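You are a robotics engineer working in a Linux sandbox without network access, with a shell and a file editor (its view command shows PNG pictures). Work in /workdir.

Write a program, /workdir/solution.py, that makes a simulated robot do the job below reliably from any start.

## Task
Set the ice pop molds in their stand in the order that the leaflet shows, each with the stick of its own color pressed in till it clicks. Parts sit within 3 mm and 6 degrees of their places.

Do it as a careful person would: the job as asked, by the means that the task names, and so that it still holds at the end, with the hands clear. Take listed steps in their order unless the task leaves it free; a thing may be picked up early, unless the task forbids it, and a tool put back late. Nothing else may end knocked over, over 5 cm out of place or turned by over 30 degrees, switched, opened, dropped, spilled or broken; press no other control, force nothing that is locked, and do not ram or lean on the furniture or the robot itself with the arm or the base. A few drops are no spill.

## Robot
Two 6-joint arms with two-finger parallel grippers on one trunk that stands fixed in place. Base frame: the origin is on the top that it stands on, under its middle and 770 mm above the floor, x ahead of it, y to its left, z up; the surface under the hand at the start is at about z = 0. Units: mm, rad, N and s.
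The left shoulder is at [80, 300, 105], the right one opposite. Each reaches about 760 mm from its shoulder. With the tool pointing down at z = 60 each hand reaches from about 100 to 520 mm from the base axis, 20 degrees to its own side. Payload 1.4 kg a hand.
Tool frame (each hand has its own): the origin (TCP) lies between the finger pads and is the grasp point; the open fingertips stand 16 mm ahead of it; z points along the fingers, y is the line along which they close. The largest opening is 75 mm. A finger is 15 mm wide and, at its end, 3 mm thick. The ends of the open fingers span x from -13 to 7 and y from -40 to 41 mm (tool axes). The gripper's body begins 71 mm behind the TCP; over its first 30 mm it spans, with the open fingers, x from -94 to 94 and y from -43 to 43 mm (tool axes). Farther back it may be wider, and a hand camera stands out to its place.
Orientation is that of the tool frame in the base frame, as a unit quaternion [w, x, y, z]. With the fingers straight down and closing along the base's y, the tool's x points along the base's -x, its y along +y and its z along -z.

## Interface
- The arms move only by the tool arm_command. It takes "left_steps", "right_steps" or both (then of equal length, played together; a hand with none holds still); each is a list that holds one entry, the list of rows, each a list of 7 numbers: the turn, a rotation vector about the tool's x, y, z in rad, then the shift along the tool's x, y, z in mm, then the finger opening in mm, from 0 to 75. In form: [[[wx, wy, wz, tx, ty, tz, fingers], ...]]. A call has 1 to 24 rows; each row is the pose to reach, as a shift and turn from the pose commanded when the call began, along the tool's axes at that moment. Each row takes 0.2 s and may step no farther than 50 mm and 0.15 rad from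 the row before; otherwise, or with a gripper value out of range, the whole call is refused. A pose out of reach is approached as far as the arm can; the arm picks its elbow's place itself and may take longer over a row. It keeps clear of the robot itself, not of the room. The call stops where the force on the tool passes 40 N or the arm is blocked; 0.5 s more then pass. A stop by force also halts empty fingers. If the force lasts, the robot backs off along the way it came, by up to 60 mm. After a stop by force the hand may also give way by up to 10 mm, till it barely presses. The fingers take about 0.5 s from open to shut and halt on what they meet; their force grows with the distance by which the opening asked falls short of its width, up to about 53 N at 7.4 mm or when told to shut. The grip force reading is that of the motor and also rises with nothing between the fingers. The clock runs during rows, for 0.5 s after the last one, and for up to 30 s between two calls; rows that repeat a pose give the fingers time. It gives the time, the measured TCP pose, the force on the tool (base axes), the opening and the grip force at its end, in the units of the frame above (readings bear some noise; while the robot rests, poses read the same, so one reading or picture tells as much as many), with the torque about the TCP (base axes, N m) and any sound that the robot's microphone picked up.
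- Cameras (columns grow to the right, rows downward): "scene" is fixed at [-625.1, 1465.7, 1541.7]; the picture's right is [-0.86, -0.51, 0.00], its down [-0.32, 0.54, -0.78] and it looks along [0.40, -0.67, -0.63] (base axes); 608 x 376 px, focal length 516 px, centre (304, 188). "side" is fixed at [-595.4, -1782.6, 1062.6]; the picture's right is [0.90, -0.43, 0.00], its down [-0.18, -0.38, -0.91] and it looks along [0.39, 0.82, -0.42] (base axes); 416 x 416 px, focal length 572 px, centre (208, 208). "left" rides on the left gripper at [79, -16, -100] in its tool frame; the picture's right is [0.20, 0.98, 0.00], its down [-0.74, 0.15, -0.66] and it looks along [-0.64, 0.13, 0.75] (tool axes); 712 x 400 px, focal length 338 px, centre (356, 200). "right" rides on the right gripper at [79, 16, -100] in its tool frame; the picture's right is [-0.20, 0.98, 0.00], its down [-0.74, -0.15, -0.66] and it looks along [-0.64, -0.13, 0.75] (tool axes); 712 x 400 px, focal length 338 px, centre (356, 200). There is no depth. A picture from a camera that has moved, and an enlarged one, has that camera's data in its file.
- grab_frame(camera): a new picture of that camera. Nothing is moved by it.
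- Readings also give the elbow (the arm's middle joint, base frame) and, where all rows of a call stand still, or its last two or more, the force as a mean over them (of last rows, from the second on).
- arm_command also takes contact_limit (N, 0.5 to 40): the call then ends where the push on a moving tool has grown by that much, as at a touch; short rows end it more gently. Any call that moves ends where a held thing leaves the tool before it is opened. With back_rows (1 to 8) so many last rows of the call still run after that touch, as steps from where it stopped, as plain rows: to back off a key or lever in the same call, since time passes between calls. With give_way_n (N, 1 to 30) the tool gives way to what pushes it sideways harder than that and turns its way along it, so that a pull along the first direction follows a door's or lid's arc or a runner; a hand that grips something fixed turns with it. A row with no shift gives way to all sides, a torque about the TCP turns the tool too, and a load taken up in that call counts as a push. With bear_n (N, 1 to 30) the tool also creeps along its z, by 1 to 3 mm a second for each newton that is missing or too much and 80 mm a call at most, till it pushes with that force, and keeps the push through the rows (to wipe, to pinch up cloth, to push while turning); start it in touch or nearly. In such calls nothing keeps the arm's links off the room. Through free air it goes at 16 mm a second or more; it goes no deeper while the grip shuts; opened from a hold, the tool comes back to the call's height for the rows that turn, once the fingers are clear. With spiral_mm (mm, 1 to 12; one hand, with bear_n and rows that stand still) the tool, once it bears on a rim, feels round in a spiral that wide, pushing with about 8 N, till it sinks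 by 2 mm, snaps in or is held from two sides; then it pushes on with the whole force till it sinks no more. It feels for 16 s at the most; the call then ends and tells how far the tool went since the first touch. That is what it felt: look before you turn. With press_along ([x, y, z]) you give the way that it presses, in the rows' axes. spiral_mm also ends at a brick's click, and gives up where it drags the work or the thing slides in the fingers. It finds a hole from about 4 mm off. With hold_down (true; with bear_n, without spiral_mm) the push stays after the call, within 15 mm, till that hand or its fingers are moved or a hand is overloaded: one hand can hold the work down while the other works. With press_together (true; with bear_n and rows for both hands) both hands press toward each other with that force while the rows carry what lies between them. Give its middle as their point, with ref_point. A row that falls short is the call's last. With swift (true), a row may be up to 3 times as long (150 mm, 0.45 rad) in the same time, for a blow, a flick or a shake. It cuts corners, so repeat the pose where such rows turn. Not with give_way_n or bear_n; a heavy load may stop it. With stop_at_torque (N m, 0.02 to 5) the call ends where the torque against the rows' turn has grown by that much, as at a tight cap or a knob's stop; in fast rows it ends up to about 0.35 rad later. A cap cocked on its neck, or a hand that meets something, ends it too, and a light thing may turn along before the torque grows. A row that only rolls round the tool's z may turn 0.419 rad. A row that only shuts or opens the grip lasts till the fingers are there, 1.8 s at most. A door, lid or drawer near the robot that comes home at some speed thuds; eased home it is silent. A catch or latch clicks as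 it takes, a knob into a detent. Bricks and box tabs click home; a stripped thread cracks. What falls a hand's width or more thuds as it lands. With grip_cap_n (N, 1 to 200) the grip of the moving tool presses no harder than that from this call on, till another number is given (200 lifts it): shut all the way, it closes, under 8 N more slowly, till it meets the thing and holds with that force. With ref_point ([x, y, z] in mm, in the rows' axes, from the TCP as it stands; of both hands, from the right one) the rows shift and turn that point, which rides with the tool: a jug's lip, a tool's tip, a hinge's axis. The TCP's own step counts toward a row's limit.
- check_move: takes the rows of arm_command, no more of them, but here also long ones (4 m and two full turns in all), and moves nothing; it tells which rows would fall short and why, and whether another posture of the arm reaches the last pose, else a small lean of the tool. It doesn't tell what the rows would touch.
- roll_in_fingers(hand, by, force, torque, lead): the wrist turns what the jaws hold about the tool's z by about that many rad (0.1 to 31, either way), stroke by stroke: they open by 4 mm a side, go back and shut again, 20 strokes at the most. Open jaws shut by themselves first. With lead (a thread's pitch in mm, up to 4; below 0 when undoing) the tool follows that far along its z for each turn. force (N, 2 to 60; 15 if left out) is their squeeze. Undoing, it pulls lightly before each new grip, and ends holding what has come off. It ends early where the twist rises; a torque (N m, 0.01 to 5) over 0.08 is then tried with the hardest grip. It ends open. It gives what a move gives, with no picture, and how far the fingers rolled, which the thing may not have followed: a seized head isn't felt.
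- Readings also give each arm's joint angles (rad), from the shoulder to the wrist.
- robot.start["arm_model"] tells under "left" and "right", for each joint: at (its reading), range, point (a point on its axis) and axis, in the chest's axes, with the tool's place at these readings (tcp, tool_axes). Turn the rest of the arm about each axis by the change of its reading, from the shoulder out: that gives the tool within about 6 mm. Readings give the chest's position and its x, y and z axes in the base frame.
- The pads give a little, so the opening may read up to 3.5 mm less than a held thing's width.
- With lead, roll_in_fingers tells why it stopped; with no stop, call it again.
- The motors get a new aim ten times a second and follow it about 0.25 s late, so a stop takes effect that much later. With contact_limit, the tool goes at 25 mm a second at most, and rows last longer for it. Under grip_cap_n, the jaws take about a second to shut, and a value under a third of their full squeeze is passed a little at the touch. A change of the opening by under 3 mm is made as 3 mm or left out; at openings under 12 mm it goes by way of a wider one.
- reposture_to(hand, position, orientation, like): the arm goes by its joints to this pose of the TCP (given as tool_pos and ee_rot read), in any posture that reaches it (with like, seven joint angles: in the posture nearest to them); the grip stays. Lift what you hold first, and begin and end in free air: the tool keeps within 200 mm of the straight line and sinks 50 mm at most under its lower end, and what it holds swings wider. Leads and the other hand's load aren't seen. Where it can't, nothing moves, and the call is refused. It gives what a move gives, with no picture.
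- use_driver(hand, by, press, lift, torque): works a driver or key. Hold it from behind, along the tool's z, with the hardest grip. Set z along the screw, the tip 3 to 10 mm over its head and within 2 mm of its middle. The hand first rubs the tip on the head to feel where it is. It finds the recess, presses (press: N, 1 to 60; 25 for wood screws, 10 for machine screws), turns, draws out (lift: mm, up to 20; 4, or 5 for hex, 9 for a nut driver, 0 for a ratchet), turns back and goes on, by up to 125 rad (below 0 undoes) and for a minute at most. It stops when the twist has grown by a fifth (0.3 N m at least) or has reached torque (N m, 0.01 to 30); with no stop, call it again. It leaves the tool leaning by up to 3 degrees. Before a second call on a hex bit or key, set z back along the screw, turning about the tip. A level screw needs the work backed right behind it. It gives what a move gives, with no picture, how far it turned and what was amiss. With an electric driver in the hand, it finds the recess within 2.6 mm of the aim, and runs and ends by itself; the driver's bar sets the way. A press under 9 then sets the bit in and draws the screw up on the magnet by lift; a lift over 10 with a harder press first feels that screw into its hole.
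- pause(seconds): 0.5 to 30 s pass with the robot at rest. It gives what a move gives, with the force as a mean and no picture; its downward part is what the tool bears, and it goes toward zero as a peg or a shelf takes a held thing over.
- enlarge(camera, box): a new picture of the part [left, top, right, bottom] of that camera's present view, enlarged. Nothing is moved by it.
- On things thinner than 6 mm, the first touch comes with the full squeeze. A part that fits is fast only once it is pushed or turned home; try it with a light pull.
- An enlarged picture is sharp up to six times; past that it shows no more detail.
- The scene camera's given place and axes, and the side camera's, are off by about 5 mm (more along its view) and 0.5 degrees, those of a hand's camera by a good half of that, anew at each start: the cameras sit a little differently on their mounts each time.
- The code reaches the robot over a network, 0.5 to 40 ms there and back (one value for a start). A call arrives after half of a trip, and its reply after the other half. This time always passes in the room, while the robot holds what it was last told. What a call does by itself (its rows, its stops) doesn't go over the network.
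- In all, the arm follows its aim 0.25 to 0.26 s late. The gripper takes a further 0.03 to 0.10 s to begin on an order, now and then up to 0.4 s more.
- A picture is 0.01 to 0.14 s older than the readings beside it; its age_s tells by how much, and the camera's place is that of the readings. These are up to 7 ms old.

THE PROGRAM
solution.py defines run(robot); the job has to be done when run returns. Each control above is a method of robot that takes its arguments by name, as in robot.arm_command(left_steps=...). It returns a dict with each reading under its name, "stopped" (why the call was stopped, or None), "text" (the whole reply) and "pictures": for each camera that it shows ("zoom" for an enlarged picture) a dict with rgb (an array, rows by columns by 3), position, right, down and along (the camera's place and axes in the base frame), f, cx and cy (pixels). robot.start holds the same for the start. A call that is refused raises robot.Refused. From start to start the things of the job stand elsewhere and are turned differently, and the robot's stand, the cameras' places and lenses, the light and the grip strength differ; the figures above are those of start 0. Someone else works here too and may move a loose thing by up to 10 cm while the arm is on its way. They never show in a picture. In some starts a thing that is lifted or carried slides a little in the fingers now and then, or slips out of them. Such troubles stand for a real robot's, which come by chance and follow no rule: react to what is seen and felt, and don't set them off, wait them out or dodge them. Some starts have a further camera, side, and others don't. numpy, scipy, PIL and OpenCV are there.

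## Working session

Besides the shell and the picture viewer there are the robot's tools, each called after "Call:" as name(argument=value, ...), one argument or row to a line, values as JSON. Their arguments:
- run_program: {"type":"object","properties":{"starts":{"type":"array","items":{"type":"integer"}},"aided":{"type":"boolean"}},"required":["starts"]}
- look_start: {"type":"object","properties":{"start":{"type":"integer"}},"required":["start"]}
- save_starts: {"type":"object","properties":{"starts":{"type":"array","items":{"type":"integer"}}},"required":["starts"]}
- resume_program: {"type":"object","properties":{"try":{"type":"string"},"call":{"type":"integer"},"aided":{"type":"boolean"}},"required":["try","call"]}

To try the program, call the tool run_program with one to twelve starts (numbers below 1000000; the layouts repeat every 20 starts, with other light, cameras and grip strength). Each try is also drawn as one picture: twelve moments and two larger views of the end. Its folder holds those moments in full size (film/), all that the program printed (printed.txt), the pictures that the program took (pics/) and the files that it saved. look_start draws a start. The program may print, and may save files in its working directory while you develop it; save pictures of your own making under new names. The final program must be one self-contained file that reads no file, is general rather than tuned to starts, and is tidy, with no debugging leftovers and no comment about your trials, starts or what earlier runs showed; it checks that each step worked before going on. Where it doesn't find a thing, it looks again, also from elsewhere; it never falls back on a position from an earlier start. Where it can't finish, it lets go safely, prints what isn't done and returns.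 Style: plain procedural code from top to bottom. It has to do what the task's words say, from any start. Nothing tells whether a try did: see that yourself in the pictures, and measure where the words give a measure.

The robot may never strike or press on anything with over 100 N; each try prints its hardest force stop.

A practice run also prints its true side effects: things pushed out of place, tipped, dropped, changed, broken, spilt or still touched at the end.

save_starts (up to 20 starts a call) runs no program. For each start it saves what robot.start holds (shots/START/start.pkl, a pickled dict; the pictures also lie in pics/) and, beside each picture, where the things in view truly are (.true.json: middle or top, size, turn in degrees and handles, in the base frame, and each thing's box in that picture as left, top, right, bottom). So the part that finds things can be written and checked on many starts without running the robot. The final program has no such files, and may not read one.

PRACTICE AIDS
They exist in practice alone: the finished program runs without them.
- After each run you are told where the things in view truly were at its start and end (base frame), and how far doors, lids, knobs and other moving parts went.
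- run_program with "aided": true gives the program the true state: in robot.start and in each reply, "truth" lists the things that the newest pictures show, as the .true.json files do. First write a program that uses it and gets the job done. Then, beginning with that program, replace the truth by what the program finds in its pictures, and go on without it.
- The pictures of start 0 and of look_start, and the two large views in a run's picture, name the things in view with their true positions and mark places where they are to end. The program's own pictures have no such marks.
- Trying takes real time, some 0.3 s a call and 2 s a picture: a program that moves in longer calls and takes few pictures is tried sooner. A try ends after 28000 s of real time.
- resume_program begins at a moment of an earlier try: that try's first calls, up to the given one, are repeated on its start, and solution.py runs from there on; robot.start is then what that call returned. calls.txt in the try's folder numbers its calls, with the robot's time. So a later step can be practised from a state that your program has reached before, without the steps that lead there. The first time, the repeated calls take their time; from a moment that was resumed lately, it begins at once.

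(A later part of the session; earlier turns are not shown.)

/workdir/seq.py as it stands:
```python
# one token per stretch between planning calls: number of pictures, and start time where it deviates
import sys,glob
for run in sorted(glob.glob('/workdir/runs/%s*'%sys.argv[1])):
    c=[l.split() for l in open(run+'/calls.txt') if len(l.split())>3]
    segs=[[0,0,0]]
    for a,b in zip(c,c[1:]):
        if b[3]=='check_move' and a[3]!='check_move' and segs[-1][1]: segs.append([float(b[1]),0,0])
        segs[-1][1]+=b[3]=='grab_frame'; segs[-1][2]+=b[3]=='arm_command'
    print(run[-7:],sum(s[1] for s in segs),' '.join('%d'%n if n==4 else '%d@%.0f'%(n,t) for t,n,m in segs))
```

View /workdir/v/a.png

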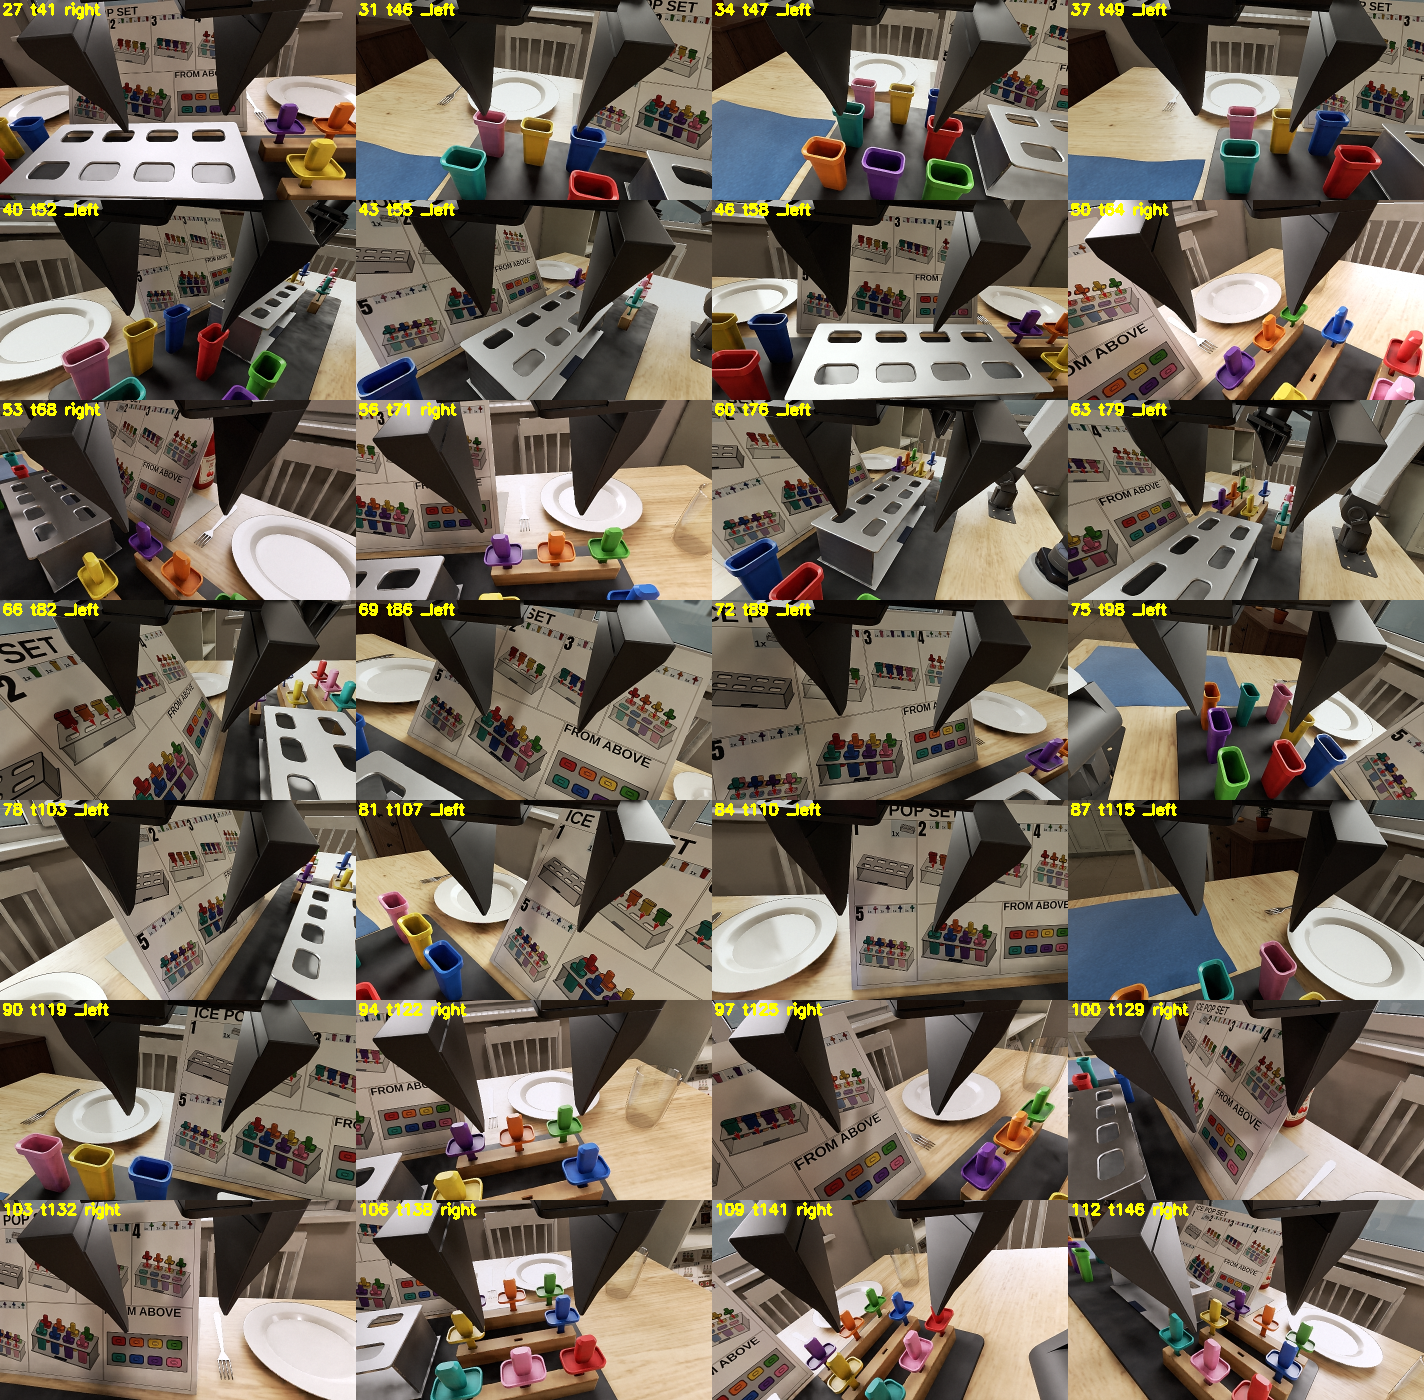

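```bash
cd /workdir && cmp solution.py final_v2.py && echo same && wc -l solution.py && ls | head -100 && python3 seq.py 045 | head -60 && cat mp.py
```

```text
same
1941 solution.py
P.pkl
build.sh
calib.py
calib2.py
calib3.py
calls.py
colstat.py
core.py
dbg.py
dbgsp.py
dev_v1.py
dev_v2.py
devhead.py
devtail.py
drop.py
e1.py
e2.py
e3.py
e4.py
ed.py
exp1.py
exp_head.py
fake.py
final_v1.py
final_v2.py
fing.py
fing2.py
fit_006_start1.pkl
fit_006_start6.pkl
fit_all.pkl
freeze.py
gen_poses.py
h1.pkl
harvest.py
jl.py
job8.pkl
jobA.pkl
jobB.pkl
job_start4.pkl
job_start6.pkl
kin.py
lab0.pkl
lab1.pkl
lib_motion.py
mk.sh
mkdrop.sh
mkfake.sh
mkfinal.sh
mont.py
mp.py
pics
post1.py
post2.py
post3.py
post4.py
post5.py
post6.py
post7.py
post8.py
post9.py
r24.pkl
rep.py
runs
seq.py
shots
solution.py
src
src_v1
src_v2
src_v3
src_v4
src_v4pre
src_v5
src_v6
start0
stat1.py
stat2.py
stat3.py
stat4.py
stat5.py
stat6.py
stat7.py
summ.sh
sv.pkl
svlib.py
t1.py
t10.py
t11.py
t12.py
t13.py
t14.py
t15.py
t16.py
t17.py
t18.py
t19.py
t2.py
t20.py
t21.py
t22.py
start76 91 12@0 1@45 1@46 1@48 1@50 1@53 1@56 1@58 1@62 1@64 1@71 1@74 1@79 1@81 4 4 4 4 4 4 4 4 4 4 4 4 4 4 4 6@555
start77 78 12@0 4 4 4 4 4 4 4 4 4 4 4 4 4 4 4 6@511
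start78 78 12@0 4 4 4 4 4 4 4 4 4 4 4 4 4 4 4 6@510
start79 78 12@0 4 4 4 4 4 4 4 4 4 4 4 4 4 4 4 6@521
start80 83 12@0 4 4 4 4 2@128 1@142 1@144 1@149 4 4 4 4 4 4 4 4 4 4 4 6@514
start81 106 12@0 1@44 1@46 1@48 1@50 1@52 1@55 1@61 1@64 1@68 1@73 1@77 1@79 1@82 1@87 1@92 1@98 1@103 1@108 1@111 1@115 1@121 1@122 1@125 1@130 1@135 1@139 1@142 1@146 4 4 4 4 4 4 4 4 4 4 4 4 4 4 4 6@622
# mp.py RUN t0 t1 [n] : montage of the program's pictures in a time range
import sys,glob,cv2,numpy as np,os
run=glob.glob(f'/workdir/runs/*{sys.argv[1]}*')[-1]; t0,t1=float(sys.argv[2]),float(sys.argv[3]); n=int(sys.argv[4]) if len(sys.argv)>4 else 16
calls=[l.split() for l in open(run+'/calls.txt')]
grabs=[(int(c[0]),float(c[1])) for c in calls if len(c)>3 and c[3]=='grab_frame']
files=sorted((f for f in glob.glob(run+'/pics/*.png') if '/000_' not in f),key=lambda f:int(os.path.basename(f).split('_')[0]))
assert len(files)==len(grabs),(len(files),len(grabs))
sel=[(g,f) for g,f in zip(grabs,files) if t0<=g[1]<=t1]
print(len(sel),'pictures'); sel=sel[:n]
ims=[]
for (k,t),f in sel:
    im=cv2.resize(cv2.imread(f)[::-1,::-1],None,fx=.5,fy=.5,interpolation=cv2.INTER_AREA)
    cv2.putText(im,'%d t%.0f %s'%(k,t,f[-9:-4]),(2,14),0,0.5,(0,255,255),2); ims.append(im)
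while len(ims)%4: ims.append(ims[0]*0)
cv2.imwrite('/workdir/v/a.png',np.vstack([np.hstack(ims[k:k+4]) for k in range(0,len(ims),4)]))
```

```bash
cd /workdir && python3 mp.py 045_start80 115 175 16 && d=$(ls -d runs/*045_start80*) && ls $d && cat $d/printed.txt && awk '$2>120 && $2<175' $d/calls.txt | cut -c1-200
```

```text
13 pictures
calls.txt
film
film.png
pics
printed.txt
solution.py
All molds stand in the leaflet's order, and every stick has clicked.
100 121.0 s arm_command
101 121.8 s arm_command
102 122.7 s arm_command
103 124.9 s arm_command
104 126.1 s arm_command
105 127.4 s arm_command
106 127.4 s grab_frame
107 127.6 s check_move
108 127.7 s check_move
109 132.1 s arm_command
110 132.1 s grab_frame
111 133.6 s arm_command
112 133.6 s grab_frame
113 134.6 s arm_command
114 136.7 s arm_command
115 138.8 s arm_command
116 140.4 s arm_command
117 141.9 s arm_command
118 141.9 s check_move
119 144.1 s arm_command
120 144.1 s grab_frame
121 144.4 s check_move
122 148.4 s arm_command
123 148.4 s grab_frame
124 148.6 s check_move
125 151.1 s arm_command
126 151.1 s grab_frame
127 152.8 s check_move
128 152.8 s check_move
129 154.5 s arm_command
130 154.5 s grab_frame
131 156.0 s arm_command
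132 156.0 s grab_frame
133 157.0 s arm_command
134 159.1 s arm_command
135 160.4 s arm_command
136 163.9 s arm_command
137 163.9 s grab_frame
138 165.4 s arm_command
139 166.1 s arm_command
140 167.0 s arm_command
141 168.6 s arm_command
142 169.5 s arm_command
143 170.6 s arm_command
144 170.6 s grab_frame
145 170.8 s check_move
146 170.8 s check_move
147 173.2 s arm_command
148 173.2 s grab_frame
149 174.8 s arm_command
150 174.8 s grab_frame
```

View /workdir/v/a.png

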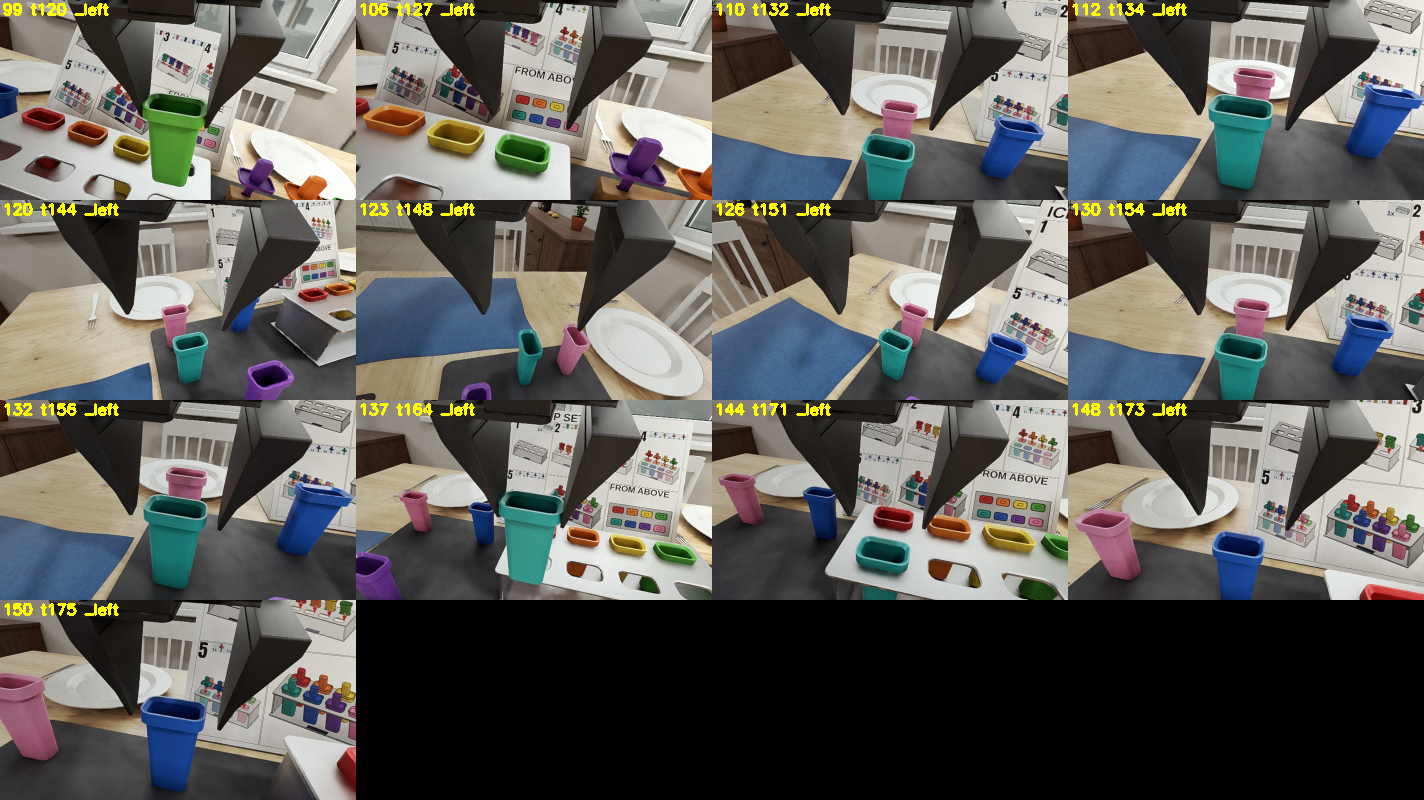

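```bash
cd /workdir && python3 mp.py 045_start76 0 95 28 && d=$(ls -d runs/*045_start76*) && cat $d/printed.txt
```

```text
28 pictures
All molds stand in the leaflet's order, and every stick has clicked.
```

View /workdir/v/a.png

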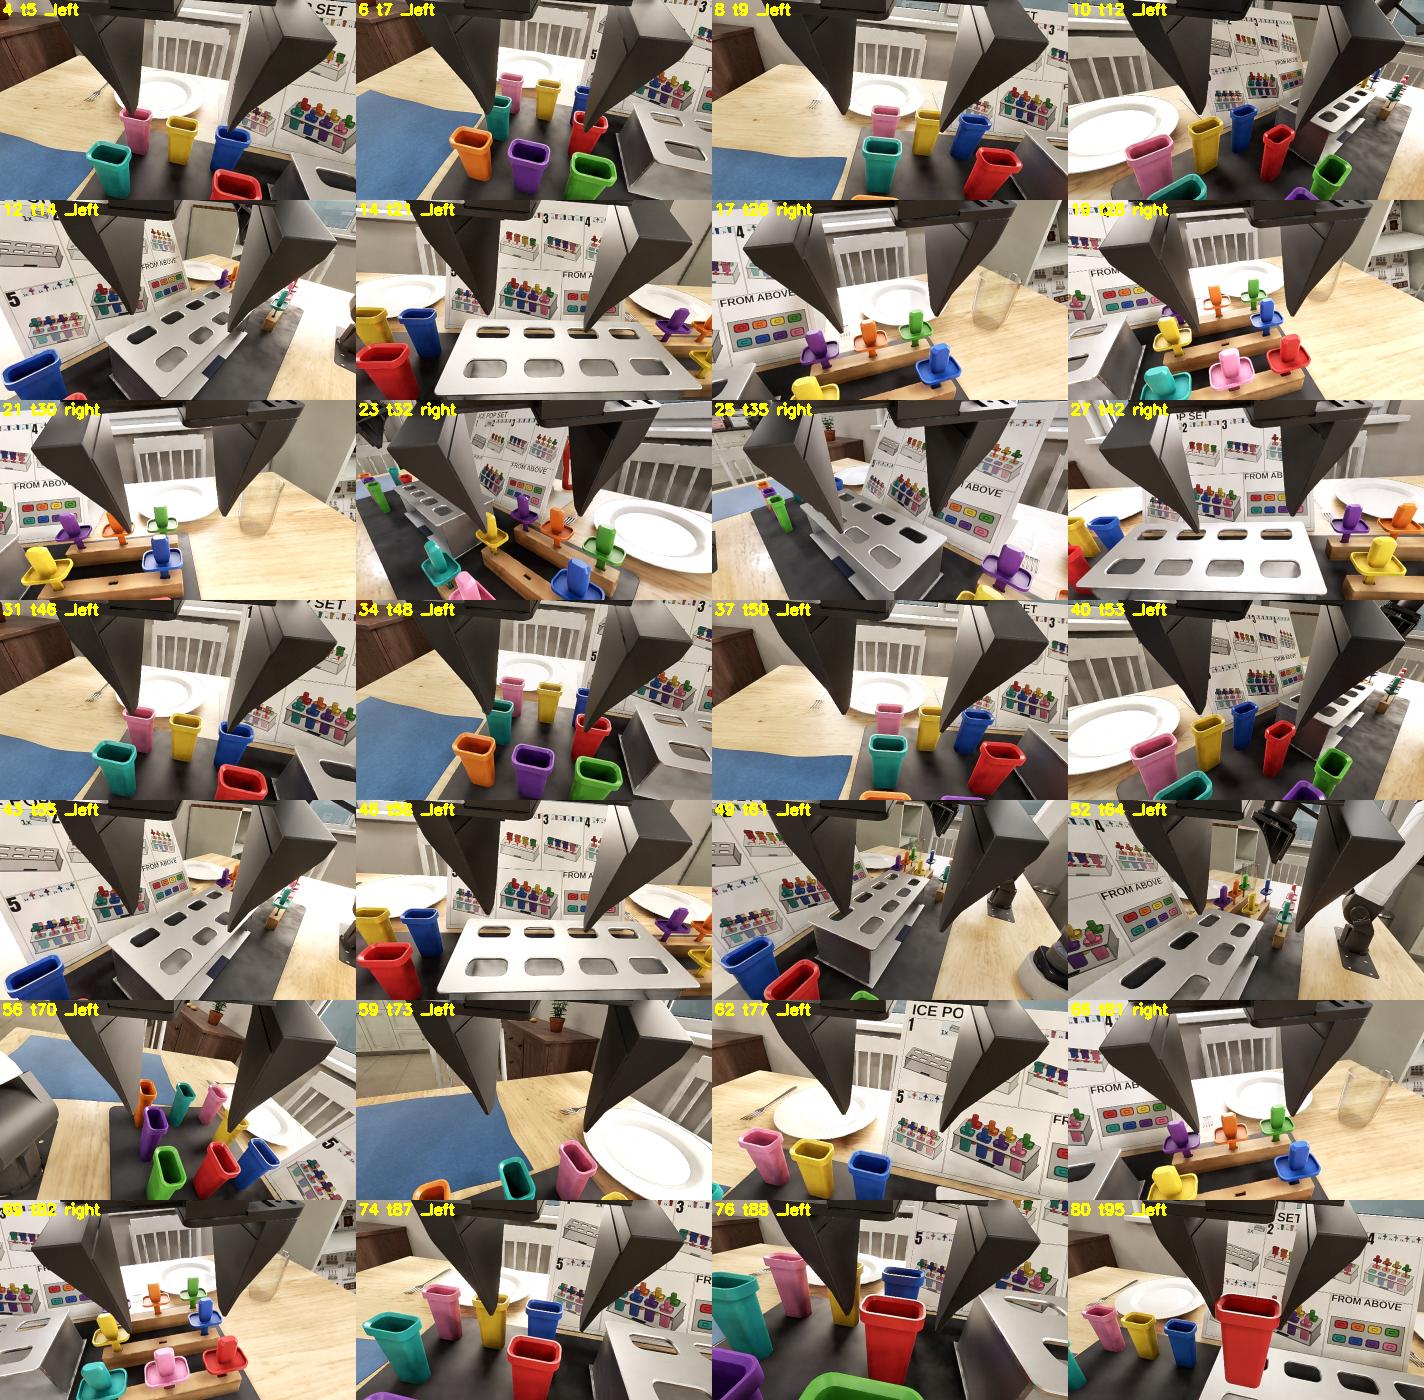

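```bash
cd /workdir && ls -d runs/*045_start80* && cat > solution.py <<'EOF'
def run(robot):
    print(robot.start["text"])
EOF
```

```text
runs/045_start80
```

Call:
resume_program(
  try="045_start80",
  call=115,
)

```text
start 80: the program ran to its end; ended at 139 s after 0 calls; force stops 0; side effects: none; picture: runs/047_start80/film.png
truly, at the start (base frame, mm): red ice pop mold middle [315.0, 230.0, 53.0], turned -90.0 degrees; orange ice pop mold middle [237.0, 380.0, 53.0], turned -90.0 degrees; yellow ice pop mold middle [393.0, 305.0, 53.0], turned -90.0 degrees; green ice pop mold middle [237.0, 230.0, 53.0], turned -90.0 degrees; teal ice pop mold middle [315.0, 380.0, 53.0], turned -90.0 degrees; blue ice pop mold middle [393.0, 230.0, 53.0], turned -90.0 degrees; purple ice pop mold middle [237.0, 305.0, 53.0], turned -90.0 degrees; pink ice pop mold middle [393.0, 380.0, 53.0], turned -90.0 degrees; red ice pop stick middle [237.0, -360.0, 66.0], turned -90.0 degrees; orange ice pop stick middle [392.0, -285.0, 66.0], turned -90.0 degrees; yellow ice pop stick middle [316.0, -210.0, 66.0], turned -90.0 degrees; green ice pop stick middle [392.0, -360.0, 66.0], turned -90.0 degrees; teal ice pop stick middle [236.0, -210.0, 66.0], turned -90.0 degrees; blue ice pop stick middle [316.0, -360.0, 66.0], turned -90.0 degrees; purple ice pop stick middle [392.0, -210.0, 66.0], turned -90.0 degrees; pink ice pop stick middle [237.0, -285.0, 66.0], turned -90.0 degrees
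truly, at the end (base frame, mm): orange ice pop mold middle [356.0, 43.0, 61.0], turned -90.0 degrees; yellow ice pop mold middle [355.0, -23.0, 61.0], turned -90.0 degrees; green ice pop mold middle [354.0, -89.0, 61.0], turned -90.0 degrees; teal ice pop mold middle [313.0, 378.0, 53.0], turned -91.0 degrees; blue ice pop mold middle [393.0, 230.0, 53.0], turned -90.0 degrees; purple ice pop mold middle [237.0, 305.0, 53.0], turned -90.0 degrees; pink ice pop mold middle [393.0, 380.0, 53.0], turned -90.0 degrees; red ice pop stick middle [237.0, -360.0, 66.0], turned -90.0 degrees; orange ice pop stick middle [392.0, -285.0, 66.0], turned -90.0 degrees; yellow ice pop stick middle [316.0, -210.0, 66.0], turned -90.0 degrees; green ice pop stick middle [392.0, -360.0, 66.0], turned -90.0 degrees; teal ice pop stick middle [236.0, -210.0, 66.0], turned -90.0 degrees; blue ice pop stick middle [316.0, -360.0, 66.0], turned -90.0 degrees; purple ice pop stick middle [392.0, -210.0, 66.0], turned -90.0 degrees; pink ice pop stick middle [237.0, -285.0, 66.0], turned -90.0 degrees; tea towel middle [164.0, 600.0, 1.0], its own corners [[369.0, 442.0, 1.0], [372.0, 743.0, 1.0], [-31.0, 752.0, 1.0], [-34.0, 450.0, 1.0]], 100% lying open
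time: 138.8
left_tool_pos: [313.1, 379.5, 137.0]
left_ee_rot: [0.175, -0.013, 0.984, -0.015]
left_force: [0.1, -0.6, 0.3]
left_moment: [-0.07, 0.01, 0.0]
left_gripper_width: 24.9
left_finger_force: 0.1
left_joint angles: [-0.344, -0.166, 0.0, 1.925, 1.058, 1.429, -0.293]
left_elbow: [38.0, 291.9, 365.1]
right_tool_pos: [287.4, -325.6, 188.8]
right_ee_rot: [0.108, -0.038, 0.993, -0.009]
right_force: [1.6, 0.1, -0.8]
right_moment: [0.02, 0.02, -0.05]
right_gripper_width: 75.0
right_finger_force: 0.0
right_joint angles: [-0.089, -0.166, 0.0, 1.707, 1.384, 1.56, -0.164]
right_elbow: [36.1, -298.1, 365.0]
left joints allow a turn about the tool's z of: [1.745, -2.443]
chest position: [0.2, -0.0, 104.9]
chest axes: [[1.0, 0.0, 0.0], [0.0, 1.0, 0.0], [0.0, 0.0, 1.0]]
stopped in row 3 (left hand): the held thing left the tool; the commanded pose is now the measured one
```

```bash
cd /workdir && cp final_v2.py solution.py && cmp solution.py final_v2.py && echo restored && cat summ.sh
```

```text
restored
#!/bin/bash
# summary of a run folder set: troubles, snaps
for d in /workdir/runs/$1*; do echo "--- $(basename $d)"; python3 - "$d" <<'PY'
import sys,re
L=open(sys.argv[1]+'/dbg.txt').read().split('\n')
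out=[];cur=''
for l in L:
    if ' surveyed ' in l and 'missing=[]' not in l: print(l[:200])
    m=re.search(r'== (\w+) (\w+) hand=(\w)\w+ tilt=([\d.]+) askew=([-\d.]+)',l)
    if m and m[2]=='stick': cur='%s %s%.0f/%.0f'%(m[1][:3],m[3],float(m[4]),float(m[5]))
    m=re.search(r'press (\d+) (-?\d+) .*heard=\S*snap',l)
    if m: out.append(cur+':%s%s'%(m[1],'' if m[2]=='0' else '~'+m[2]))
    if '!!' in l or 'Error' in l or 'File' in l: print(l[:230])
print(' | '.join(out))
PY
done
```

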